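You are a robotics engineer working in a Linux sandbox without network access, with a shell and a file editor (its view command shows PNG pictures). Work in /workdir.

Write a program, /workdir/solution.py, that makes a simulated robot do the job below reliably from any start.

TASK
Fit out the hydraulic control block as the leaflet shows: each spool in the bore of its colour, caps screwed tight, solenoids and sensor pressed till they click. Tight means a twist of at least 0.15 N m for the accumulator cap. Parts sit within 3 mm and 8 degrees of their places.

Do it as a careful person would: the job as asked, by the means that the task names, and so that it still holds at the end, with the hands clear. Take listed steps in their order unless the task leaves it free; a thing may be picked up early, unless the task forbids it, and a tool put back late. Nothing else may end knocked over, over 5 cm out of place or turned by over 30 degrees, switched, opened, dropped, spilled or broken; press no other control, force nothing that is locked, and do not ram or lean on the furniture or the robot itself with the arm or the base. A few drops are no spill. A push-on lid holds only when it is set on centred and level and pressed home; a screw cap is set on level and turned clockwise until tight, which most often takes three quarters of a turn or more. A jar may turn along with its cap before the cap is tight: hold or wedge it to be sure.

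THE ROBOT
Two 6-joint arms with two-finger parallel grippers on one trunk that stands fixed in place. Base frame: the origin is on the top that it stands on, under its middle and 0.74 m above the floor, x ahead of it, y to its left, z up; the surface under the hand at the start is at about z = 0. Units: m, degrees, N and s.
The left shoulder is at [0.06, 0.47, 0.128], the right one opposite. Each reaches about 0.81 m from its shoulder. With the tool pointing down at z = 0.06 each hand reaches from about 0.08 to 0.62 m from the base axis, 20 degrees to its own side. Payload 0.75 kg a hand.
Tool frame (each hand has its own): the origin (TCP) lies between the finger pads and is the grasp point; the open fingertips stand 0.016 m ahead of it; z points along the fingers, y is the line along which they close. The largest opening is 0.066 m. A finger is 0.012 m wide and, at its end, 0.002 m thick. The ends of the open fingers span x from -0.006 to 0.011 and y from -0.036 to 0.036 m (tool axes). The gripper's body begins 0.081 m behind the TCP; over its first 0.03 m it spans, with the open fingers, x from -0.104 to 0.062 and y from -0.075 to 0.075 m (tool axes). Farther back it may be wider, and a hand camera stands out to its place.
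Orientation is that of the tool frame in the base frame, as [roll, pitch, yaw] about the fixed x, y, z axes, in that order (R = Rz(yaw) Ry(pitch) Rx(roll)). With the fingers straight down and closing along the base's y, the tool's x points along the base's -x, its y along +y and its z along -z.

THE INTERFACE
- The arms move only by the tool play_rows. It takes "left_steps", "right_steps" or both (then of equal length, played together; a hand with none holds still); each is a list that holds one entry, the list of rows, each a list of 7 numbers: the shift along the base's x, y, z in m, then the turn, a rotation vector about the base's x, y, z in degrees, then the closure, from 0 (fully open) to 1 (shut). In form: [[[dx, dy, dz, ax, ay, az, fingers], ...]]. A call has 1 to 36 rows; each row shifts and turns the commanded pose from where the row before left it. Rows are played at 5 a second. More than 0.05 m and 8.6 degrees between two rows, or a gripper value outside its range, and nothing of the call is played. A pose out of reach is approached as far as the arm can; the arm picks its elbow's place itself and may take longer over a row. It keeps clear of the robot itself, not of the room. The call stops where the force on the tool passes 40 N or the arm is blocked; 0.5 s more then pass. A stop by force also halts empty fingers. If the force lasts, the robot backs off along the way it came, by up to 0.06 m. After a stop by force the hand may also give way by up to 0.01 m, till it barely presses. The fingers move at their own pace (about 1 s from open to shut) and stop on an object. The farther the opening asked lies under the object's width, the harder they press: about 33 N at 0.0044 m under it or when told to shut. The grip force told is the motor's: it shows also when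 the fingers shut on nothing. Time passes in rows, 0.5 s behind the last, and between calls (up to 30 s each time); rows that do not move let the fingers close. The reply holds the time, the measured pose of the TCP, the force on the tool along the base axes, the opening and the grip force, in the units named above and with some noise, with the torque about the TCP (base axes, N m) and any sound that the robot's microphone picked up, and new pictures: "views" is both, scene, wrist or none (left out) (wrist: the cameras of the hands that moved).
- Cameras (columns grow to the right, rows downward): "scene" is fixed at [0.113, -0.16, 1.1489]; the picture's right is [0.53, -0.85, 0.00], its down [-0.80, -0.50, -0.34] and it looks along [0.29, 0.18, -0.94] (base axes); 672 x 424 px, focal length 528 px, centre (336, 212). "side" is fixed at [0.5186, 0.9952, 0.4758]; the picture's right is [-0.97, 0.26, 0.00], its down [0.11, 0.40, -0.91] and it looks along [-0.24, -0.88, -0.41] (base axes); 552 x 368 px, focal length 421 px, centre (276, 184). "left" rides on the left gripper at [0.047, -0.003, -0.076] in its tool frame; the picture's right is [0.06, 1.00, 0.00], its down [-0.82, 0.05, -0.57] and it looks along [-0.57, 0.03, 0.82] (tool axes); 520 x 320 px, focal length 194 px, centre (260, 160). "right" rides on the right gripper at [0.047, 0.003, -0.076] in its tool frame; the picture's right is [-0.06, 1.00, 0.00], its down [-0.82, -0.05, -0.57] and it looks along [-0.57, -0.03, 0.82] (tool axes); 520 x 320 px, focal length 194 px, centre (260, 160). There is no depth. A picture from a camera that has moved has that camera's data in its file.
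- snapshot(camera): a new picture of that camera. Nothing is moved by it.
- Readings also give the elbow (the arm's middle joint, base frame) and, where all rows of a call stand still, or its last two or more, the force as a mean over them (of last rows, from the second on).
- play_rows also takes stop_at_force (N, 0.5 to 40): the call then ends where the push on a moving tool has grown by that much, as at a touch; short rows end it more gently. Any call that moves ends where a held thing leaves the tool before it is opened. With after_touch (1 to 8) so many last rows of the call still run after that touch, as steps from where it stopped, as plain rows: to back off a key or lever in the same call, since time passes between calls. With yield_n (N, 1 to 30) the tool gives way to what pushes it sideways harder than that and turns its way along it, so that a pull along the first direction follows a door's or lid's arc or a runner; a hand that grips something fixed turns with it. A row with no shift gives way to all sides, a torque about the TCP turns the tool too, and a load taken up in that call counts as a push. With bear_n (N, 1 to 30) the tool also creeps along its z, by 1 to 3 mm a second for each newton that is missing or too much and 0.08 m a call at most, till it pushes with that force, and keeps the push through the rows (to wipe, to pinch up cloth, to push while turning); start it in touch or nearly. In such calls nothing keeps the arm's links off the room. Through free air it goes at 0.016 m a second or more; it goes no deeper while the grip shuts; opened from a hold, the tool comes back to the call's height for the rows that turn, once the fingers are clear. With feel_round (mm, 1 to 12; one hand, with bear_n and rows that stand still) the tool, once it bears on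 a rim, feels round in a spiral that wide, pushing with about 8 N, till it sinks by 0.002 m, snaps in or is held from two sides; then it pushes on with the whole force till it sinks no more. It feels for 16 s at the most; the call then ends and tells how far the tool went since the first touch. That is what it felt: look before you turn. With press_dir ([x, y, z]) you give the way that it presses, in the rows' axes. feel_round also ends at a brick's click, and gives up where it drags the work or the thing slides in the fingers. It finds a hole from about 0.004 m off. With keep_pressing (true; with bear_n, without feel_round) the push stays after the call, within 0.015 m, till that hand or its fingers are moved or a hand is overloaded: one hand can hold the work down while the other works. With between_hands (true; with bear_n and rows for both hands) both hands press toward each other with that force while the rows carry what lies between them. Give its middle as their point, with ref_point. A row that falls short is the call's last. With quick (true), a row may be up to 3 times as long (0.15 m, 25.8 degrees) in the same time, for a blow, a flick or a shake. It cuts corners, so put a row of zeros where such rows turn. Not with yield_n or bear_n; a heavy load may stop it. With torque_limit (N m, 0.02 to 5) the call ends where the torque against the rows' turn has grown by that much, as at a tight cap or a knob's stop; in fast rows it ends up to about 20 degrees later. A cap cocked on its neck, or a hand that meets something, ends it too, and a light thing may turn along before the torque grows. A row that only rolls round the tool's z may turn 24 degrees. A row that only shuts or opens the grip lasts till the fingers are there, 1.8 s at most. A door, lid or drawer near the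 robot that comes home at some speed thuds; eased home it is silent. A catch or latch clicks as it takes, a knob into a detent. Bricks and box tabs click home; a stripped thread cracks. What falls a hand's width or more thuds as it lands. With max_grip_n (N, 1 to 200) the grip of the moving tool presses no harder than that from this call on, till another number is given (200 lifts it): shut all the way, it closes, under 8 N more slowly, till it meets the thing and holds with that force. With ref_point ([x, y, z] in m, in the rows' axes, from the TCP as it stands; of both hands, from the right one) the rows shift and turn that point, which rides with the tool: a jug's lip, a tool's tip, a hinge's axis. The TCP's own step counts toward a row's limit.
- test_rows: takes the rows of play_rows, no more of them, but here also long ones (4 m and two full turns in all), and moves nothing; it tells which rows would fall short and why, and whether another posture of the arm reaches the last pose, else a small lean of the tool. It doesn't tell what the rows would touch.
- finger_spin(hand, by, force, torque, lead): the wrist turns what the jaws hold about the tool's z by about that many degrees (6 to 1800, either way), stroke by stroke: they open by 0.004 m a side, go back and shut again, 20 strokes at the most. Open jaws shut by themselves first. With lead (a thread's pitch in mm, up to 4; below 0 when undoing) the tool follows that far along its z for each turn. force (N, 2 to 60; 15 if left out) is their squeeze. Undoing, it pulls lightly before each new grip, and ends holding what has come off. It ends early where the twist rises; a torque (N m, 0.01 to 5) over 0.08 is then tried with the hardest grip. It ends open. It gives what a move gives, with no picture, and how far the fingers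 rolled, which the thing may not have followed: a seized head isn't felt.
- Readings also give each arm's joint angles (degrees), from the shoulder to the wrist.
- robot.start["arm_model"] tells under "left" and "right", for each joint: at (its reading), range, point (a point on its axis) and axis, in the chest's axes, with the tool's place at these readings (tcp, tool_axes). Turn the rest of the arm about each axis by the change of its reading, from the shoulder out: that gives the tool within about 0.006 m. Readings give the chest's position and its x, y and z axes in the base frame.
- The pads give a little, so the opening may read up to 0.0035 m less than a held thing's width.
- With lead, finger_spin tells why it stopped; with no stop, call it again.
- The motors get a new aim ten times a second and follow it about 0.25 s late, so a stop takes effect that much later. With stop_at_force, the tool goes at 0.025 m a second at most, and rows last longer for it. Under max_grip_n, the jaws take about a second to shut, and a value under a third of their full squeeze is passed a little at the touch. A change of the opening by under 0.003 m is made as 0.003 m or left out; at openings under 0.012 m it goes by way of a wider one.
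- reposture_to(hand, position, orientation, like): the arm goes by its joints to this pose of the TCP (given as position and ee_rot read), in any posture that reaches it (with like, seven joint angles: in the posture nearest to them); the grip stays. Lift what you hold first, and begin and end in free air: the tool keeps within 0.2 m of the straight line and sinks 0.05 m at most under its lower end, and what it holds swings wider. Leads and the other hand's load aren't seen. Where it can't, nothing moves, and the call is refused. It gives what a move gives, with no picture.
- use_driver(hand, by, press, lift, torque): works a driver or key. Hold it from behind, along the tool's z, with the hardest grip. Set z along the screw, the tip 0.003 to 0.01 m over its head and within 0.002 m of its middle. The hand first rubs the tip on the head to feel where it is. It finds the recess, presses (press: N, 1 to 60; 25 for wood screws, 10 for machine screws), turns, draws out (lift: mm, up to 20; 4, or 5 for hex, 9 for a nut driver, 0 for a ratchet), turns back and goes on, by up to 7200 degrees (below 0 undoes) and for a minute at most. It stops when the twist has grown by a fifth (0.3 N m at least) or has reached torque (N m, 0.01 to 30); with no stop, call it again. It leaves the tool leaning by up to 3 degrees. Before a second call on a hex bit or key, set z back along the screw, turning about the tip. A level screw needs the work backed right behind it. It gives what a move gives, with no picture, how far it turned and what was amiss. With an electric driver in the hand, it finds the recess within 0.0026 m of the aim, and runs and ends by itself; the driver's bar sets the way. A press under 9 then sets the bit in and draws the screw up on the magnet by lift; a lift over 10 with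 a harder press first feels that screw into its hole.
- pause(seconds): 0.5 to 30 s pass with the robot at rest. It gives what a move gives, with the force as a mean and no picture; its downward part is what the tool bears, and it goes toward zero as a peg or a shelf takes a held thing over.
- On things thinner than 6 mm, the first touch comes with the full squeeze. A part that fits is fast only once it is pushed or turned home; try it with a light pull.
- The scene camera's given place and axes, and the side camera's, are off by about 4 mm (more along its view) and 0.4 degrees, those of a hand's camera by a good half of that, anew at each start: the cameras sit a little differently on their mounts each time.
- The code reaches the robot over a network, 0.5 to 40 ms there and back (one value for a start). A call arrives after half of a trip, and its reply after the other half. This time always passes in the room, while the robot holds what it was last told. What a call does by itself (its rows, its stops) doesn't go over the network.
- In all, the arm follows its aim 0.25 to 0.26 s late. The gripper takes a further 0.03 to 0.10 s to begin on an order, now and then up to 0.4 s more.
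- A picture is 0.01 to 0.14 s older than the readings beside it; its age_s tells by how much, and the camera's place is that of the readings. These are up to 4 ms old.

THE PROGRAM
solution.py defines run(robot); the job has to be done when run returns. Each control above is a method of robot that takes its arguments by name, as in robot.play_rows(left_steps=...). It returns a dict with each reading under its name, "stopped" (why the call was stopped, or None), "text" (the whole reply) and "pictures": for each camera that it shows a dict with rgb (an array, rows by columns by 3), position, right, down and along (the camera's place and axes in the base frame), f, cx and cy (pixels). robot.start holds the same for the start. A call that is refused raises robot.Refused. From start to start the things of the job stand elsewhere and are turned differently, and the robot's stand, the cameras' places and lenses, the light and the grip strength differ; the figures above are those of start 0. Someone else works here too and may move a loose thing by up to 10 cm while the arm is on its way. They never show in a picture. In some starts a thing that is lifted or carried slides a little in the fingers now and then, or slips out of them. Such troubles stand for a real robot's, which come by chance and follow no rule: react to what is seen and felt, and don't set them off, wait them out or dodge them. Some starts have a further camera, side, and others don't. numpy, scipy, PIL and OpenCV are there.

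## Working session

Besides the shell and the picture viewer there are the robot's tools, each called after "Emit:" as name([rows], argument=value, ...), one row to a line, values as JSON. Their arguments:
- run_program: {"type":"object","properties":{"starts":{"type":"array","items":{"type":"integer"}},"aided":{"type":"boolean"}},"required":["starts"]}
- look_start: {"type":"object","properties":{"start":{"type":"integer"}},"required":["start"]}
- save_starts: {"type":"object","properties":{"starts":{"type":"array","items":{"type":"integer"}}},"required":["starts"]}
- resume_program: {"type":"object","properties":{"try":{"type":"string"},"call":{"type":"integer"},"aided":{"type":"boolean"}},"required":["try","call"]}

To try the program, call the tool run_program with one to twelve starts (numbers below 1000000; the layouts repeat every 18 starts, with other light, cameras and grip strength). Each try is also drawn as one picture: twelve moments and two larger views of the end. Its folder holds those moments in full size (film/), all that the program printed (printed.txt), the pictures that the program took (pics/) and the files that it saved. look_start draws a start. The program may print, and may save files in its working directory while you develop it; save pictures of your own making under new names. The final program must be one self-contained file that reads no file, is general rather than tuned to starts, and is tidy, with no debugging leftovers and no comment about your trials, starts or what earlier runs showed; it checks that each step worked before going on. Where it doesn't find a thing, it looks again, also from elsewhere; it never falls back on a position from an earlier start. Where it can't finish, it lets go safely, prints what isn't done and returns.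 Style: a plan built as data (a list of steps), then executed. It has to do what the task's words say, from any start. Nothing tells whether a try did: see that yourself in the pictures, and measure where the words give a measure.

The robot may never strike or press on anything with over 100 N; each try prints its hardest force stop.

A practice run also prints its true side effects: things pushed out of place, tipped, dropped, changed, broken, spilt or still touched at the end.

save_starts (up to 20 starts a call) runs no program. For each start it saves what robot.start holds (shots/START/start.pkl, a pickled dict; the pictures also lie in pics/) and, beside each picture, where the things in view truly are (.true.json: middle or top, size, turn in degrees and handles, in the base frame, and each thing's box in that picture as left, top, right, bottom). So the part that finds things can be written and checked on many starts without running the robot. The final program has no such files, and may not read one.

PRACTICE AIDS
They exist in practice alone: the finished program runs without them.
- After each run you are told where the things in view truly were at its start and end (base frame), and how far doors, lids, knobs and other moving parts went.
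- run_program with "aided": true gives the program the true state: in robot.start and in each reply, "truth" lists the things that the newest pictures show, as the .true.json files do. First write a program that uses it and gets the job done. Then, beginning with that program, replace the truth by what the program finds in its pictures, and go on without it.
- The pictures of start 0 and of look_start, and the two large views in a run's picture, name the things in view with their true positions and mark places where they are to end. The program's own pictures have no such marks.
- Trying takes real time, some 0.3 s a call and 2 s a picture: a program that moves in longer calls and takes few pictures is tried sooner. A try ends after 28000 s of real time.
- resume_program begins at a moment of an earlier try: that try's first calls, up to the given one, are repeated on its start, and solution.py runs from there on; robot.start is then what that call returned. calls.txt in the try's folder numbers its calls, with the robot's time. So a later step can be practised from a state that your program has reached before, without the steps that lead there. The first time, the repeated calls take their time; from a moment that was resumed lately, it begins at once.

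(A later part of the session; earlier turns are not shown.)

```bash
cd /workdir && ls && wc -l src/*.py
```

```text
base0.py
build.py
cal0.py
cams003.pkl
dev.py
dev_base.py
e10.py
e11.py
e12.py
e13.py
e6.py
e8.py
e9.py
ed.py
exp_base.py
fit1.py
fit2.py
fit3.py
hull.npy
kin.py
lib.py
mech.py
mont.py
o1.txt
o2.txt
par.sh
pics
rect.py
rl.py
runs
sfm.py
shots
so.sh
solution.py
src
start0
t1.py
t2.py
t_base.py
t_block.py
t_cal.py
t_col.py
t_dbg.py
t_find.py
t_find2.py
t_fr.py
t_fric.py
t_furn.py
t_held.py
t_lag.py
t_lag2.py
t_map.py
t_model.py
t_plan.py
t_plan0.py
t_plan2.py
t_recal.py
t_set.py
t_shape.py
t_tab.py
t_top.py
util.py
v
x1.py
x2.py
x3.py
   150 src/a_geom.py
   122 src/b_block.py
   126 src/c_calib.py
    99 src/c_space.py
   265 src/d_arm.py
   135 src/e_parts.py
    65 src/f_colour.py
    77 src/g_bench.py
   314 src/h_find.py
   192 src/i_plan.py
   203 src/j_cell.py
   382 src/k_job.py
  2130 total
```

```bash
cd /workdir && cat src/k_job.py
```

```text
# ---------------------------------------------------------------- the job

ACCUMULATORS = ("left accumulator", "right accumulator")
# The leaflet's steps: what is done, with which part, at which bore.
PLAN = (
    *(("put in", "accumulator spring", bore) for bore in ACCUMULATORS),
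    *(("put in", "piston", bore) for bore in ACCUMULATORS),
    *((action, "cap", bore) for bore in ACCUMULATORS for action in ("put in", "screw tight")),
    *(("put in", "valve spring", bore) for bore in COLOURS),
    *(("put in", f"{bore} spool", bore) for bore in COLOURS),
    *((action, "solenoid", bore) for bore in COLOURS for action in ("put in", "press home")),
    *((action, "strainer", "strainer") for action in ("put in", "push down")),
    *((action, "sensor", "sensor") for action in ("put in", "press home")))
CHAMFER = 1.5 * MM
# What fits a part by less than this share may be a shadow or a hole.
BELIEVED = 0.38
# How far round a place a close and a wide look reach.
CLOSE, WIDE = 0.035, 0.13
# Where a bore is felt for, along the fingers and across them.
SEARCH = np.array([(0, 0), (0, 0), (2, 0), (-2, 0), (0, 1.5), (0, -1.5), (4, 0), (-4, 0)]) * MM
# The twist that a tight cap has to bear: the 0.15 N m asked for, the wrist's own friction and a reserve.
TIGHT = 0.21
STROKE = 150 * DEG
MOST_MISHAPS = 6


class Job:
    """Carries out the steps of a plan."""

    def __init__(self, robot, plan):
        self.cell, self.steps, self.tried, self.lost = Cell(robot), list(plan), [], None
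        self.actions = {"put in": self.put_in, "screw tight": self.screw_tight, "press home": self.press_home,
                        "push down": self.push_down}

    def needed(self, kind):
        return sum(step[:2] == ("put in", kind.name) for step in self.steps)

    def candidates(self, kind):
        """The likeliest loose parts of a kind, no more than the plan still needs."""
        parts = [part for part, share in self.cell.loose.items() if part.kind == kind and share > BELIEVED]
        return sorted(parts, key=self.cell.loose.get, reverse=True)[:self.needed(kind)]

    def planner(self, kind, bore):
        return Planner(self.cell.arms, kind, self.cell.mouth(bore), self.cell.solids, self.tried)

    def choose(self, kind, bore):
        """The way to go on with a part of this kind, or with one in its way, that has just been seen from close by."""
        seen, searches = [], 0
        for _ in range(12):
            planner, parts = self.planner(kind, bore), self.candidates(kind)
            unseen = [part for part in parts if part not in seen]
            move = (planner.plan([part for part in parts if ground_under(part.centre)])
                    or planner.plan([part for part in parts if part in seen]) or planner.plan(unseen))
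            if move is None and unseen:
                seen += self.find_again(self.cell.nearest_arm(unseen[0].centre), unseen[0])
                continue
            move = move or self.clearing(parts, bore)
            P('  plan', move and (move.take.arm.hand, move.part.kind.name, (move.part.centre * 1e3).round(), lean_of(move.take.held), round(move.cost, 1), move.rest and move.rest.centre))  # dev
            if move is None:
                searches += 1
                if searches > 2:
                    break
                self.search(kind, searches * 10 * DEG)
                seen = []
            elif move.part in seen:
                return move
            else:
                seen += self.find_again(move.take.arm, move.part)
        raise Trouble(f"no {kind.name} was found that a hand can take")

    def clearing(self, parts, bore):
        """The move that takes away the nearest thing that can be moved from beside one of these parts, or None."""
        others = [other for kind in KINDS.values() for other in self.candidates(kind)]
        pairs = [(np.linalg.norm(part.centre - other.centre), other) for part in parts for other in others if other is not part]
        for distance, other in sorted(pairs, key=lambda pair: pair[0]):
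            planner = self.planner(other.kind, bore)
            move = distance < 0.07 and planner.by_rest(other, planner.options(other))
            if move:
                return move
        return None

    def search(self, kind, swing):
        """Surveys the bench anew, and then looks closely at the things that can't be what they seem."""
        cell = self.cell
        cell.survey(swing)
        if not self.candidates(kind):
            self.search_top(kind)
        known = [part for other in KINDS.values() for part in self.candidates(other)]
        for part in sorted(set(cell.loose) - set(known), key=cell.loose.get, reverse=True)[:8]:
            if not self.candidates(kind):
                cell.inspect(cell.nearest_arm(part.centre), part.centre, CLOSE, 2, kind)

    def search_top(self, kind):
        middle = on_block(self.cell.block, UP * BLOCK_TOP)
        self.cell.inspect(self.cell.nearest_arm(middle), middle, 0.11, 4, kind)

    def look_for(self, lost):
        """Searches the block, the bench round the place where a part was lost and then all the bench, till it shows."""
        cell, kind, spot = self.cell, lost.kind, lost.centre * [1, 1, 0]
        searches = (lambda: block_solids(cell.block)[0].distance(spot) < 0.06 and self.search_top(kind),
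                    lambda: cell.inspect(cell.nearest_arm(spot), spot + UP * 0.01, WIDE, 5, kind), lambda: cell.survey(0))
        for search in searches:
            if len(self.candidates(kind)) < self.needed(kind):
                search()

    def find_again(self, arm, part):
        """The parts that show where one was. If none of its kind does, all round there is searched."""
        cell = self.cell
        seen = cell.inspect(arm, part.centre, CLOSE, 2, part.kind)
        cell.loose.pop(part, None)
        if any(other.kind == part.kind and cell.loose[other] > BELIEVED for other in seen):
            return seen
        return [other for other in cell.inspect(arm, part.centre, WIDE, 5, part.kind) if part.meets(other)]

    def pick(self, part, take):
        """Takes a loose part. Tells whether it was where it had been seen and is now in the hand."""
        cell, arm = self.cell, take.arm
        self.tried.append(take)
        arm.grip(take.gap)
        cell.travel(arm, take.posture(APPROACH))
        view = cell.labelled(arm.look(), ground_under(part.centre))
        if not still_there(part, view):
            P('  NOT THERE')  # dev
            return False
        exact = polish(part, cell.close_ups + [view], cell.trays)
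        goal = take.position + (exact.centre - part.centre) * [1, 1, 0.5], take.axes
        arm.glide(take.over(APPROACH), goal)
        P('  grip: polish', (exact.centre - part.centre) * 1e3, 'miss', (arm.pose[0] - goal[0]) * 1e3)  # dev
        if 1.5 * MM < abs(arm.pose[0][2] - goal[0][2]) < 5 * MM:
            arm.swing(np.zeros(3), goal[0][2])
            P('   miss', (arm.pose[0] - goal[0]) * 1e3)  # dev
        held = exact.seen_from(*arm.pose)
        if arm.pose[0][2] - goal[0][2] < 3 * MM:
            arm.grip(0)
        if arm.holds(part.kind):
            del cell.loose[part]
            axis = held.axis * np.sign(held.axis @ take.held.axis)
            arm.load = Part(part.kind, held.centre * [1, 0, 1], unit(axis * [1, 0, 1]))
        else:
            P('  NO HOLD', arm.gap)  # dev
            arm.grip(take.gap)
        arm.glide(goal, take.over(APPROACH))
        return arm.load is not None

    def line_up(self, arm, find_stance):
        """Carries the load over the place that `find_stance` has for it. Returns the stance there, or None."""
        for _ in range(3):
            stance = find_stance(arm.load)
            if stance is None:
                break
            self.cell.travel(arm, stance.posture(APPROACH))
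            if not arm.holds(arm.load.kind):
                raise Trouble(f"the {arm.load.kind.name} has left the hand")
            arm.load, fit = measure_held(arm.load, arm.look(), arm.calibration.camera(np.zeros(3), np.eye(3)))
            P('  held', stance.held.centre * 1e3, lean_of(stance.held), '->', arm.load.centre * 1e3, lean_of(arm.load), 'fit %.0f' % fit, truth_in_hand(arm, arm.load))  # dev
            if np.linalg.norm(arm.load.rims() - stance.held.rims(), axis=1).max() < 2.5 * MM:
                return stance.corrected(arm.load)
        return None

    def set_down(self, arm, rest=None):
        """Lays the load on the bench, at the given place if that can be done."""
        cell, kind = self.cell, arm.load.kind
        axes = [UP] * (not kind.lies) + [heading(a) for a in np.arange(0, 360, 30) * DEG]
        spots = resting_places(kind, cell.arms, cell.solids(), arm.pose[0] * [1, 1, 0])[:12]
        for rest in [rest] * (rest is not None) + [Part.resting(kind, *spot[:2], axis) for axis in axes for spot in spots]:
            stance = self.line_up(arm, lambda held: best_stance(arm, held, rest, cell.solids()))
            if stance is not None:
                arm.glide(stance.over(APPROACH), stance.over(-MM))
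                arm.grip(stance.gap)
                arm.load, cell.loose[rest] = None, 1.0
                arm.glide(stance.over(-MM), stance.over(APPROACH))
                return
        raise Trouble(f"there is no place to lay the {kind.name} down")

    def fetch(self, kind, bore):
        """Takes a part, by way of a resting place where it must. Returns the arm that has it."""
        for _ in range(8):
            move = self.choose(kind, bore)
            if self.pick(move.part, move.take):
                if move.rest is None:
                    return move.take.arm
                self.set_down(move.take.arm, move.rest)
        raise Trouble(f"no {kind.name} could be taken")

    def enter(self, stance, mouth, offset):
        """Lowers the foot of the load into a bore, aiming so far beside its middle. Tells whether it went in."""
        arm, foot, depth = stance.arm, stance.held.point(0), entry_depth(stance.held)
        q = arm.calibration.joints(stance.position + offset + UP * (depth - CHAMFER), stance.axes)
        arm.follow([arm.swung(q, foot, mouth[2] + 12 * MM)[0]])
        arm.centre(foot, mouth + offset - UP * CHAMFER)
        for goal in (5 * MM, depth) if depth > 7.5 * MM else (depth,):
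            for push in (0, 2 * MM, 4 * MM):
                arm.swing(foot, mouth[2] - goal - push)
                P('   down %.1f' % (goal * 1e3), (arm.place(foot) - mouth) * 1e3)  # dev
                if arm.place(foot)[2] < mouth[2] - goal + 1.8 * MM:
                    break
            else:
                return depth < 2 * CHAMFER
        return True

    def let_go(self, stance):
        """Opens the hand on an entered part. One that should sink is felt for, and is held again if it has stuck."""
        arm, kind = stance.arm, stance.held.kind
        arm.grip(stance.gap)
        if kind.seat is None:
            arm.grip(0)
            if arm.holds(kind):
                P('  STUCK', arm.gap)  # dev
                return
            P('  after', arm.gap) if arm.gap > 0.001 else 0  # dev
            arm.grip(stance.gap)
        arm.load = None

    def put_in(self, kind, bore):
        cell, mouth = self.cell, self.cell.mouth(bore)
        arm = self.fetch(kind, bore)
        for forth, aside in SEARCH:
            stance = self.line_up(arm, lambda held: entry_stance(arm, held, mouth, cell.solids()))
            if stance is None:
                break
            across = unit(stance.axes[:, 1] * [1, 1, 0])
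            cell.link.heard = ""
            if self.enter(stance, mouth, forth * np.cross(across, UP) + aside * across):
                self.let_go(stance)
            arm.glide(arm.pose, stance.over(APPROACH))
            if arm.load is None:
                break
        if arm.load is None:
            view, seated = cell.labelled(arm.look(), BLOCK_TOP), Part.entered(kind, mouth, kind.seat or 0)
            P('  truth', truth_near(arm, mouth))  # dev
            if (still_there(seated, view) if kind.seat else clear_round(mouth, view)) or self.in_bore(kind, bore):
                cell.fitted.update({bore: seated} if kind.seat else {})
                return
        raise Trouble(f"the {kind.name} didn't go into its bore")

    def in_bore(self, kind, bore):
        """Looks from several sides whether a part that no hand holds is in its bore. If not, it counts as loose or lost."""
        cell, mouth = self.cell, self.cell.mouth(bore)
        fitted = cell.fitted.pop(bore, None)
        found = cell.inspect(cell.nearest_arm(mouth), mouth + UP * 0.01, CLOSE, 2, kind)
        if kind.seat is None:
            return not found
        for part in found:
            offset = part.point(0) - mouth
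            if part.axis[2] > np.cos(9 * DEG) and np.hypot(*offset[:2]) < 2.5 * MM and offset[2] < -MM:
                del cell.loose[part]
                cell.fitted.update({bore: fitted} if fitted else {})
                return True
        self.lost = Part.entered(kind, mouth, 0)
        return False

    def reach_fitted(self, bore, holds):
        """The best stance that has the part in a bore in one of these ways."""
        cell, part = self.cell, self.cell.fitted[bore]
        stance = cheapest(best_stance(arm, held, part, cell.solids(part)) for arm in cell.arms for held in holds)
        if stance is None:
            raise Trouble(f"no hand gets at the {part.kind.name}")
        return stance

    def screw_tight(self, kind, bore):
        """Turns a cap in strokes of the wrist. Each begins by trying whether the cap already bears the twist."""
        stance = self.reach_fitted(bore, [Part(kind, (PAD[2] + kind.seat + 5 * MM - kind.length / 2) * UP, -UP)])
        arm = stance.arm
        low, raised, high = (arm.rolled(stance.posture(height), -STROKE) for height in (0, 6 * MM, APPROACH))
        arm.grip(stance.gap)
        self.cell.travel(arm, high)
        for _ in range(9):
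            arm.glide(arm.pose, arm.calibration.tool(low))
            arm.grip(0)
            P('  stroke', (arm.pose[0] - stance.position) * 1e3, arm.gap)  # dev
            if not arm.holds(kind):
                raise Trouble("the cap isn't where the fingers shut")
            start, twists = arm.joints, []
            for angle in (3, 6, 9, 12):
                arm.follow([arm.rolled(start, angle * DEG - STROKE)])
                twists.append(arm.twist)
                if twists[-1] < 0.1 and len(twists) > 1:
                    break
            P('    twist', np.array(twists)) if max(twists) > 0.08 else 0  # dev
            if sorted(twists)[-2] > TIGHT:
                arm.grip(stance.gap)
                arm.glide(arm.pose, (stance.over(APPROACH)[0], arm.pose[1]))
                P('  truth', truth_near(arm, self.cell.mouth(bore)))  # dev
                return
            arm.play(arm.rows(arm.leading(ramp(arm.joints, arm.rolled(start, STROKE), 5 * DEG))), torque_limit=0.2)
            P('    rolled to %.0f' % (arm.joints[5] * arm.kinematics.signs[5] / DEG), (arm.pose[0] - stance.position) * 1e3, arm.gap)  # dev
            arm.grip(stance.gap)
            arm.follow(ramp(arm.joints, raised, 7.5 * DEG))
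        raise Trouble("the cap doesn't get tight")

    def press(self, kind, bore, forces, done):
        """Presses on a part with the shut fingertips, harder and harder, till `done` says so of their height over its seat."""
        top = self.cell.fitted[bore].point(kind.length)
        stance = self.reach_fitted(bore, [in_hand(replace(kind, grip=kind.length), lean) for lean in LEANS[:7]])
        arm, tip = stance.arm, PAD - [np.clip(30 * stance.axes[2, 0], -4.5, 4.5) * MM, 0, 0]
        self.cell.travel(arm, arm.swung(stance.posture(0), tip, top[2] + APPROACH)[0])
        arm.grip(0)
        arm.swing(tip, top[2] + 15 * MM)
        arm.centre(tip, top)
        touch = arm.swung(arm.joints, tip, top[2])[0]
        for force in forces:
            arm.press(touch, tip, force)
            height = arm.place(tip)[2] - top[2]
            P('  press', force, arm.hand, lean_of(stance.held), (arm.place(tip) - top) * 1e3, arm.read('ft_force'))  # dev
            if done(height) or height < -6 * MM:
                break
        arm.glide(arm.pose, stance.over(APPROACH))
        if not done(height):
            raise Trouble(f"the {kind.name} didn't go home")

    def press_home(self, kind, bore):
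        self.press(kind, bore, (10, 15, 20, 26, 33), lambda height: "snap" in self.cell.link.heard)

    def push_down(self, kind, bore):
        self.press(kind, bore, (8, 12, 16), lambda height: abs(height) < 2.5 * MM)

    def free_hands(self):
        """Lifts the hands clear and lays down what they hold."""
        for arm in sorted(self.cell.arms, key=lambda arm: arm.load is None):
            if arm.load and not arm.holds(arm.load.kind):
                self.lost, arm.load = arm.load.moved(*arm.pose), None
                P('  lost at', self.lost.centre * 1e3)  # dev
            if arm.load is None and arm.closure == 1:
                arm.grip(min(arm.gap + 10 * MM, OPENING))
            if arm.command is None or arm.pose[0][2] < 0.14:
                arm.back_off(UP * APPROACH)
            if arm.load:
                self.set_down(arm)

    def recover(self):
        """After a mishap: frees the hands, goes back a step if the part has left its bore, and looks for what is lost."""
        self.free_hands()
        action, name, bore = self.steps[0]
        if action != "put in" and not self.in_bore(KINDS[name], bore):
            self.steps.insert(0, ("put in", name, bore))
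        if self.lost:
            self.look_for(self.lost)
            self.lost = None

    def work(self):
        """Carries out the steps in their order, each until it has worked."""
        mishaps, fewest = 0, len(self.steps)
        while self.steps:
            try:
                checkpoint(self)  # dev
                action, name, bore = self.steps[0]
                self.actions[action](KINDS[name], bore)
                del self.steps[0]
            except Trouble as trouble:
                P('TROUBLE', trouble)  # dev
                mishaps = self.overcome(trouble, mishaps)
            if len(self.steps) < fewest:
                mishaps, fewest, self.tried = 0, len(self.steps), []

    def overcome(self, trouble, mishaps):
        """Recovers from a trouble, and from any that the recovery meets. Returns the count of the step's mishaps."""
        while mishaps < MOST_MISHAPS:
            mishaps += 1
            try:
                self.recover()
                return mishaps
            except Trouble as further:
                P('TROUBLE in recovery', further)  # dev
                trouble = further
        raise trouble

    def finish(self):
        for arm in self.cell.arms:
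            self.cell.park(arm)


def run(robot):
    job = Job(robot, PLAN)
    for stage in ((job.cell.prepare, job.work), (job.free_hands, job.finish)):
        try:
            for task in stage:
                task()
        except Trouble as trouble:
            print(f"Stopped, because {trouble}.")
    for action, name, bore in job.steps:
        print(f"Not done: {action}, {name}, {bore} bore.")
```

```bash
cd /workdir && cat src/j_cell.py src/i_plan.py
```

```text
# ---------------------------------------------------------------- the work cell

# Ways to look at a point: the tool's tilt in degrees and the row of the picture that shows the point.
GLANCES = ((0, 70), (20, 70), (45, 70), (0, 130), (0, 190), (-20, 130))


def nearest_first(start, postures):
    left, tour = list(postures), [start]
    while left:
        tour.append(left.pop(int(np.argmin([np.abs(q - tour[-1]).max() for q in left]))))
    return tour[1:]


def block_tour(arm, block, solids, count, seed):
    """Postures, as unlike as can be, from which the hand camera sees the block."""
    rng = np.random.default_rng(seed)
    shape, found = hand_shape(OPENING), []
    for _ in range(500):
        spot = on_block(block, [0.01, rng.uniform(-0.05, 0.05), BLOCK_TOP])
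        azimuth, tilt, distance, row = rng.uniform([-np.pi, 0, 0.15, 60], [np.pi, 42 * DEG, 0.25, 100])
        q = arm.solve(*arm.aim(spot, azimuth, tilt, distance, row))
        if q is not None and arm.room(q, shape, solids) > 0.03:
            found.append(q)
    if len(found) <= count:
        return found
    scaled, chosen = found / np.std(found, 0), [0]
    while len(chosen) < count:
        chosen.append(np.linalg.norm(scaled[:, None] - scaled[chosen], axis=-1).min(1).argmax())
    return [found[i] for i in chosen]


def bench_tour(arm, solids, swing=0.0):
    """Postures from which the hand camera sees the arm's half of the bench."""
    shape, found = hand_shape(OPENING), []
    for radius, tilt in ((0.19, -12), (0.3, -3), (0.4, 5), (0.48, 20)):
        for waist in (-50, -20, 10, 40, 68):
            azimuth = (waist * DEG - swing) * arm.kinematics.signs[0]
            spot = arm.kinematics.shoulder * [1, 1, 0] + radius * heading(azimuth)
            options = (arm.solve(spot + UP * z, tool_axes(azimuth, tilt * DEG)) for z in (0.19, 0.24, 0.3))
            q = next((q for q in options if q is not None and arm.room(q, shape, solids) > 0.025), None)
            if q is not None and abs(spot[1]) < 0.66:
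                found.append(q)
    return found


def lookouts(arm, point, solids, count, distances, taken=()):
    """Postures that show a point from close by and from directions unlike each other and those of the views taken."""
    shape, options = hand_shape(OPENING), []
    for azimuth, (tilt, row), distance in product(np.arange(0, 360, 30) * DEG, GLANCES, distances):
        position, axes = arm.aim(point, azimuth, tilt * DEG, distance, row)
        q = arm.solve(position, axes)
        if q is not None:
            eye = arm.calibration.camera(position, axes)[0]
            options.append((q, eye, strain(q, axes) + distance / 0.03 + (-4 if ground_under(point) else 3) * unit(eye - point)[2]))
    if not options:
        return []
    postures, eyes, costs = map(np.array, zip(*options))
    sights = (eyes - point) / np.linalg.norm(eyes - point, axis=1, keepdims=True)
    costs += 20 * blocked(eyes, point + 0.03 * sights, solids)
    seen, chosen = [unit(view.position - point) for view in taken], []
    while len(chosen) < count and np.isfinite(costs).any():
        alike = sum(12 * np.clip((sights @ sight - 0.6) / 0.4, 0, 1) ** 2 for sight in seen)
        best = np.argmin(costs + alike + np.abs(postures - ([arm.joints] + chosen)[-1]).max(1))
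        costs[best] = np.inf
        if arm.room(postures[best], shape, solids + [CLUTTER]) > 8 * MM:
            chosen.append(postures[best])
            seen.append(sights[best])
    return chosen


class Cell:
    """The robot and what it knows of the things around it."""

    def __init__(self, robot):
        self.link = Link(robot)
        self.arms = [Arm(self.link, hand) for hand in HANDS]
        self.tall = robot_solids([arm.kinematics.shoulder for arm in self.arms])
        self.block, self.trays, self.casts = None, [], {}
        self.loose, self.fitted, self.close_ups = {}, {}, []
        self.margin = 25 * MM

    def mouth(self, bore):
        return on_block(self.block, BORES[bore])

    def solids(self, without=None):
        parts = (part for part in (*self.loose, *self.fitted.values()) if part is not without)
        return self.tall + self.trays + [solid for part in parts for solid in part.solids()]

    def move(self, arm, q):
        shape, solids = hand_shape(arm.gap, arm.load), self.solids()
        way = arm.route(q, shape, solids, self.margin) or arm.route(q, shape, solids, self.margin / 2)
        if way is None:
            raise NoWay(f"there is no free way for the {arm.hand} arm")
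        arm.follow(way)

    def park(self, arm):
        q = arm.kinematics.inverse(arm.kinematics.shoulder * [1, 0.96, 0] + [0.27, 0, 0.2], tool_axes(0))
        if np.abs(q - arm.joints).max() > 5 * DEG:
            self.move(arm, q)

    def travel(self, arm, q):
        """Takes one arm to a posture, with the other one out of the way."""
        for other in self.arms:
            if other is not arm:
                self.park(other)
        self.move(arm, q)

    def tour(self, arm, postures):
        """Pictures from those of the postures that the arm can get to."""
        arm.grip(OPENING)
        views = []
        for q in nearest_first(arm.joints, postures):
            try:
                self.travel(arm, q)
            except NoWay:
                continue
            views.append(arm.look())
        return views

    def labelled(self, view, ground):
        label_pixels(view, self.casts[view.hand])
        if ground:
            return hide_all_but_top(view, self.block, self.fitted.values())
        return hide_furniture(view, self.tall, self.trays, self.fitted.values())

    def nearest_arm(self, point):
        return min(self.arms, key=lambda arm: arm.radius(point))

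    def spot_block(self):
        """The block's rough pose, as most of the cameras agree on it."""
        views = [View.of(picture) for picture in self.link.robot.start["pictures"].values()]
        for arm in self.arms:
            self.park(arm)
        views += [View.of(self.link.call("snapshot", camera=camera)["pictures"][camera])
                  for camera in self.link.robot.start["pictures"] if camera not in HANDS]
        for arm in (None, *self.arms):
            if arm is not None:
                postures = (arm.solve(np.array([x, 0.3 * arm.kinematics.shoulder[1], 0.27]), tool_axes(0)) for x in (0.2, 0.35))
                views += self.tour(arm, [q for q in postures if q is not None])
            poses = np.array([pose for pose in map(find_block, views) if pose is not None]).reshape(-1, 3)
            agree = (np.abs(poses[:, None] - poses) < [0.035, 0.035, 0.25]).all(-1)
            if agree.sum(1).max(initial=0) >= 2:
                return np.median(poses[agree[agree.sum(1).argmax()]], 0)
        raise Trouble("the block wasn't found")

    def prepare(self):
        """Finds the block, calibrates the arms on it and maps the bench."""
        robot, views = self.tall, []
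        self.block = self.spot_block()
        for seed in range(3):
            self.tall = robot + block_solids(self.block) + [leaflet_solid(self.block[0] + 0.14, self.block[1], 0, 0.8)]
            for arm in self.arms:
                views += self.tour(arm, block_tour(arm, self.block, self.solids() + [CLUTTER], 12, seed))
            self.block, fixes, misses = calibrate({arm.hand: arm.calibration for arm in self.arms}, self.block, views)
            P('cal', self.block, len(fixes), misses)  # dev
            if all(sum(fix.view.hand == hand and miss < 5 for fix, miss in zip(fixes, misses)) >= 7 for hand in HANDS):
                break
        else:
            raise Trouble("the arms couldn't be calibrated on the block")
        for arm in self.arms[::-1]:
            views += self.tour(arm, bench_tour(arm, self.solids() + [CLUTTER]))
        self.casts = {hand: colour_cast([view for view in views if view.hand == hand]) for hand in HANDS}
        for view in views:
            label_pixels(view, self.casts[view.hand])
        self.trays = find_trays(views, self.block)
        self.tall = robot + block_solids(self.block) + (find_backdrop(views, self.block) or self.tall[-1:])
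        self.margin = 12 * MM
        self.update(views, *self.bench)

    @property
    def bench(self):
        """The corners of the area where parts are looked for."""
        return np.array([-0.05, -0.68]), np.array([self.block[0] + 0.33, 0.68])

    def update(self, views, low, high, ground=0.0, kinds=tuple(KINDS.values())):
        """Takes the loose parts between two corners, on the bench or on the block, from these views. Returns those found."""
        views = [self.labelled(view, ground) for view in views]
        for part in list(self.loose):
            inside = ground_under(part.centre) == ground and ((part.centre[:2] > low) & (part.centre[:2] < high)).all()
            if inside and part.kind in kinds and best_views(views, part.centre):
                del self.loose[part]
        for view, part in product(views, self.loose):
            hide_part(view, part)
        found = dict(find_parts(views, low - 0.01, high + 0.01, ground, self.trays, kinds))
        P('   found', '; '.join('%s %s z%.2f s%.2f' % (p.kind.name, (p.centre * 1e3).round(), p.axis[2], s) for p, s in found.items()))  # dev
        if ground:
            fits = [settle(part, views) for part in list(found)[:3]]
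            P('   on top', [((p.centre * 1e3).round(1), p.axis, round(f)) for p, f in fits], [(t['name'], t['centre'], t.get('tilt')) for t in last_truth() if t.get('centre', [0, 0, 0])[2] > 0.077 and 'tilt' in t])  # dev
            found = {part: 1.0 for part, fit in sorted(fits, key=lambda fit: -fit[1])[:1] if fit > 27}
        self.loose.update(found)
        return list(found)

    def inspect(self, arm, point, reach, count, kind):
        """Looks closely round a point of the bench for any parts, or of the block for one of a kind. Returns those found."""
        distances, ground = np.array([0.09, 0.12, 0.15]) + reach, ground_under(point)
        self.close_ups = self.tour(arm, lookouts(arm, point, self.solids(), count + (ground > 0), distances))
        kinds = (kind,) if ground else tuple(KINDS.values())
        return self.update(self.close_ups, point[:2] - reach, point[:2] + reach, ground, kinds) if self.close_ups else []

    def survey(self, swing):
        views = [view for arm in self.arms for view in self.tour(arm, bench_tour(arm, self.solids() + [CLUTTER], swing))]
        self.update(views, *self.bench)

# ---------------------------------------------------------------- ways to hold a part

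LEANS = np.array([0, 10, -10, 20, -20, 30, -30, 38, -38, 45, -45, 52, -52, 60, -60, 75, -75, 90, -90, 110, -110, 130, -130]) * DEG
RESTING_PRICE, RETRY_PRICE = 4, 3
APPROACH = 30 * MM


@dataclass
class Stance:
    """A tool pose that has a part, which sits in the hand as `held`, at some place."""
    arm: Arm
    held: Part
    position: np.ndarray
    axes: np.ndarray
    gap: float
    cost: float

    @property
    def outward(self):
        """The way out of the zone round the arm's foot, or no way if the stance isn't in there."""
        inside = self.arm.radius(self.arm.kinematics.forward(self.arm.calibration.joints(self.position, self.axes))[0]) < FOOT_ZONE[0]
        return inside * unit((self.position - self.arm.kinematics.shoulder) * [1, 1, 0])

    def over(self, height):
        """The pose so far up the way out, which stays between the fingers."""
        way = UP + 0.6 * self.outward
        return self.position + height * unit(way - self.axes[:, 1] * (way @ self.axes[:, 1])), self.axes

    def posture(self, height):
        return self.arm.calibration.joints(*self.over(height))

    def admitted(self):
        tight = replace(self, position=self.position - 2 * MM * self.outward)
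        return not self.outward.any() or self.arm.admits([tight.posture(APPROACH * share) for share in (1, 0.5, 0, 0.5, 1)])

    def resembles(self, other):
        return np.linalg.norm(self.position - other.position) < 0.03 and np.linalg.norm(self.axes - other.axes) < 0.3

    def corrected(self, held):
        """The nearest stance that has the part at the same place although it sits in the hand like this."""
        place = self.held.moved(self.position, self.axes)
        axes = from_rotvec(np.cross(self.axes @ held.axis, place.axis)) @ self.axes
        return replace(self, held=held, position=place.centre - axes @ held.centre, axes=axes)


def cheapest(options):
    return min(filter(None, options), key=lambda option: option.cost, default=None)


def in_hand(kind, lean):
    """A part in the tool frame, taken so that the tool leans by this much when the part is upright.

    Fingers that come from its side reach beyond its axis, or they would squeeze it out."""
    axis = UP @ tool_axes(0, lean)
    beyond = min(4.5 * MM, 0.18 * kind.width) * axis[0] * np.cross([0, 1, 0], axis)
    return Part(kind, PAD + beyond + (kind.length / 2 - kind.grip) * axis, axis)


def free_length(held):
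    """How far the foot of a held part stands out beyond the fingers."""
    return ((finger_points(held.kind.width, 1) - held.point(0)) @ held.axis).min()


def strain(q, axes):
    """The price of a posture: far out, near the wrist's dead point or twisted, the arm is soft and less exact."""
    _, _, elbow, twist, bend, roll = q / DEG
    return ((max(45 - elbow, 0) / 15) ** 2 + (max(35 - bend, 0) / 15) ** 2 + (max(bend - 105, 0) / 15) ** 2
            + (twist / 60) ** 2 + (roll / 200) ** 2 + (axes[2, 1] / 0.2) ** 2 + 1 + axes[2, 2])


def best_stance(arm, held, part, solids, lift=0.0):
    """The cheapest stance that has the part at its place, or None. The room is judged `lift` higher."""
    across = unit(np.cross([0, 1, 0], held.axis))
    own = np.stack([across, np.cross(held.axis, across), held.axis], 1)
    options, frame = [], frame_about(part.axis)
    for turn in np.arange(0, 360, 10) * DEG:
        axes = frame @ rot_z(turn) @ own.T
        position = part.centre - axes @ held.centre
        if abs(axes[2, 1]) < 0.4 and axes[2, 2] < -0.45:
            q = arm.solve(position + UP * lift, axes, 0.11)
            if q is not None and arm.solve(position + UP * 0.04, axes, 0.11) is not None:
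                options.append((strain(q, axes), q, position, axes))
    best = None
    for spare, price in ((13 * MM, 0), (8 * MM, 1.5)) if options else ():
        gap = held.kind.width + spare
        shape = hand_shape(gap)
        for cost, q, position, axes in sorted(options, key=lambda option: option[0]):
            if best is not None and cost + price >= best.cost:
                break
            room = arm.room(q, shape, solids, 6 * MM)
            stance = Stance(arm, held, position, axes, gap, cost + price + 6 * (1 - room / (6 * MM)) ** 2)
            if room > 0.5 * MM and (best is None or stance.cost < best.cost) and stance.admitted():
                best = stance
    return best


def takes(arms, part, solids, leans=LEANS):
    """The stances to take a part in: the best for each arm and lean that works."""
    ways = [part, replace(part, axis=-part.axis)] if part.kind.reversible else [part]
    options = (cheapest(best_stance(arm, in_hand(part.kind, lean), way, solids) for way in ways) for arm in arms for lean in leans)
    return list(filter(None, options))


def entry_depth(held):
    """How deep a held part is put into its bore before the fingers let it go."""
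    return min(free_length(held) - 1.5 * MM, held.kind.entry)


def entry_stance(arm, held, mouth, solids):
    """The best stance that has a held part entered into the bore with this mouth, or None.

    The hand camera judges the place of the foot best when it looks along the part."""
    depth = entry_depth(held)
    if depth < min(3.5 * MM, held.kind.entry):
        return None
    stance = best_stance(arm, held, Part.entered(held.kind, mouth, depth), solids, 4 * MM)
    shallow = max(min(8.5 * MM, held.kind.entry) - depth, 0) / (1.5 * MM)
    sideways = np.cross(held.axis, unit(held.centre - arm.calibration.mount[0]))[1]
    far = max(arm.radius(mouth) - 0.48, 0) / 0.08
    return stance and replace(stance, cost=stance.cost + shallow ** 2 + 3 * sideways ** 2 + far ** 2)


@dataclass
class Move:
    """Take a part in this stance and enter it, or else rest it on the bench first for another grip."""
    part: Part
    take: Stance
    cost: float
    rest: Part = None


def resting_places(kind, arms, solids, near):
    """Places for a part on free patches of the bench, the roomiest and nearest first."""
    points = plane_grid(np.arange(0.06, 0.56, 0.02), np.arange(-0.5, 0.51, 0.02), 6 * MM).reshape(-1, 3)
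    points = points[[min(arm.radius(point) for arm in arms) > FOOT_ZONE[0] + 0.04 for point in points]]
    room = np.min([solid.distance(points) for solid in solids], 0) - np.hypot(kind.radius, kind.length / 2 * kind.lies)
    order = np.argsort(np.linalg.norm(points - near, axis=1) - 5 * np.minimum(room, 0.045))
    spots = []
    for point in points[order[room[order] > 0.012]]:
        if all(np.linalg.norm(point - spot) > 0.035 for spot in spots):
            spots.append(point)
    return spots


class Planner:
    """Finds how a part gets into one bore, if it can be by other stances than those tried before."""

    def __init__(self, arms, kind, mouth, solids, tried):
        self.arms, self.kind, self.mouth, self.solids, self.tried = arms, kind, mouth, solids, tried
        self.entries = {}

    def options(self, part):
        return [replace(take, cost=take.cost + RETRY_PRICE * sum(map(take.resembles, self.tried)))
                for take in takes(self.arms, part, self.solids(part))]

    def entry_cost(self, take):
        key = take.arm.hand, take.held.axis.tobytes()
        if key not in self.entries:
            stance = entry_stance(take.arm, take.held, self.mouth, self.solids(None))
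            self.entries[key] = np.inf if stance is None else stance.cost
        return self.entries[key]

    def direct(self, part, options):
        return cheapest(Move(part, take, take.cost + self.entry_cost(take)) for take in options if self.entry_cost(take) < np.inf)

    def by_rest(self, part, options):
        solids, best = self.solids(part), None
        leans = np.array([-45, -38, -52] if self.kind.lies else [0, 10, 20]) * DEG
        axes = [heading(a) for a in np.arange(0, 360, 30) * DEG] if self.kind.lies else [UP]
        options = sorted(options, key=lambda take: take.cost)
        for number, spot in enumerate(resting_places(self.kind, self.arms, solids, self.mouth * [0.8, 0.5, 0])[:60] if options else ()):
            for rest in (Part.resting(self.kind, *spot[:2], axis) for axis in axes):
                onward = self.direct(rest, takes(self.arms, rest, solids, leans))
                for take in options if onward else ():
                    cost = take.cost + onward.cost + RESTING_PRICE
                    if best is not None and cost >= best.cost:
                        break
                    put = best_stance(take.arm, take.held, rest, solids)
                    best = cheapest([best, put and Move(part, take, cost + put.cost, rest)])
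            if best is not None and best.cost < options[0].cost + RESTING_PRICE + 1 + 0.2 * number:
                break
        return best

    def plan(self, parts):
        """The cheapest move for any of these parts, or None."""
        options = {part: self.options(part) for part in parts}
        best = cheapest(self.direct(part, options[part]) for part in parts)
        for part in sorted((p for p in parts if options[p]), key=lambda p: cheapest(options[p]).cost):
            if best is None or (best.rest is None and best.cost > cheapest(options[part]).cost + RESTING_PRICE + 2):
                best = cheapest([best, self.by_rest(part, options[part])])
        return best
```

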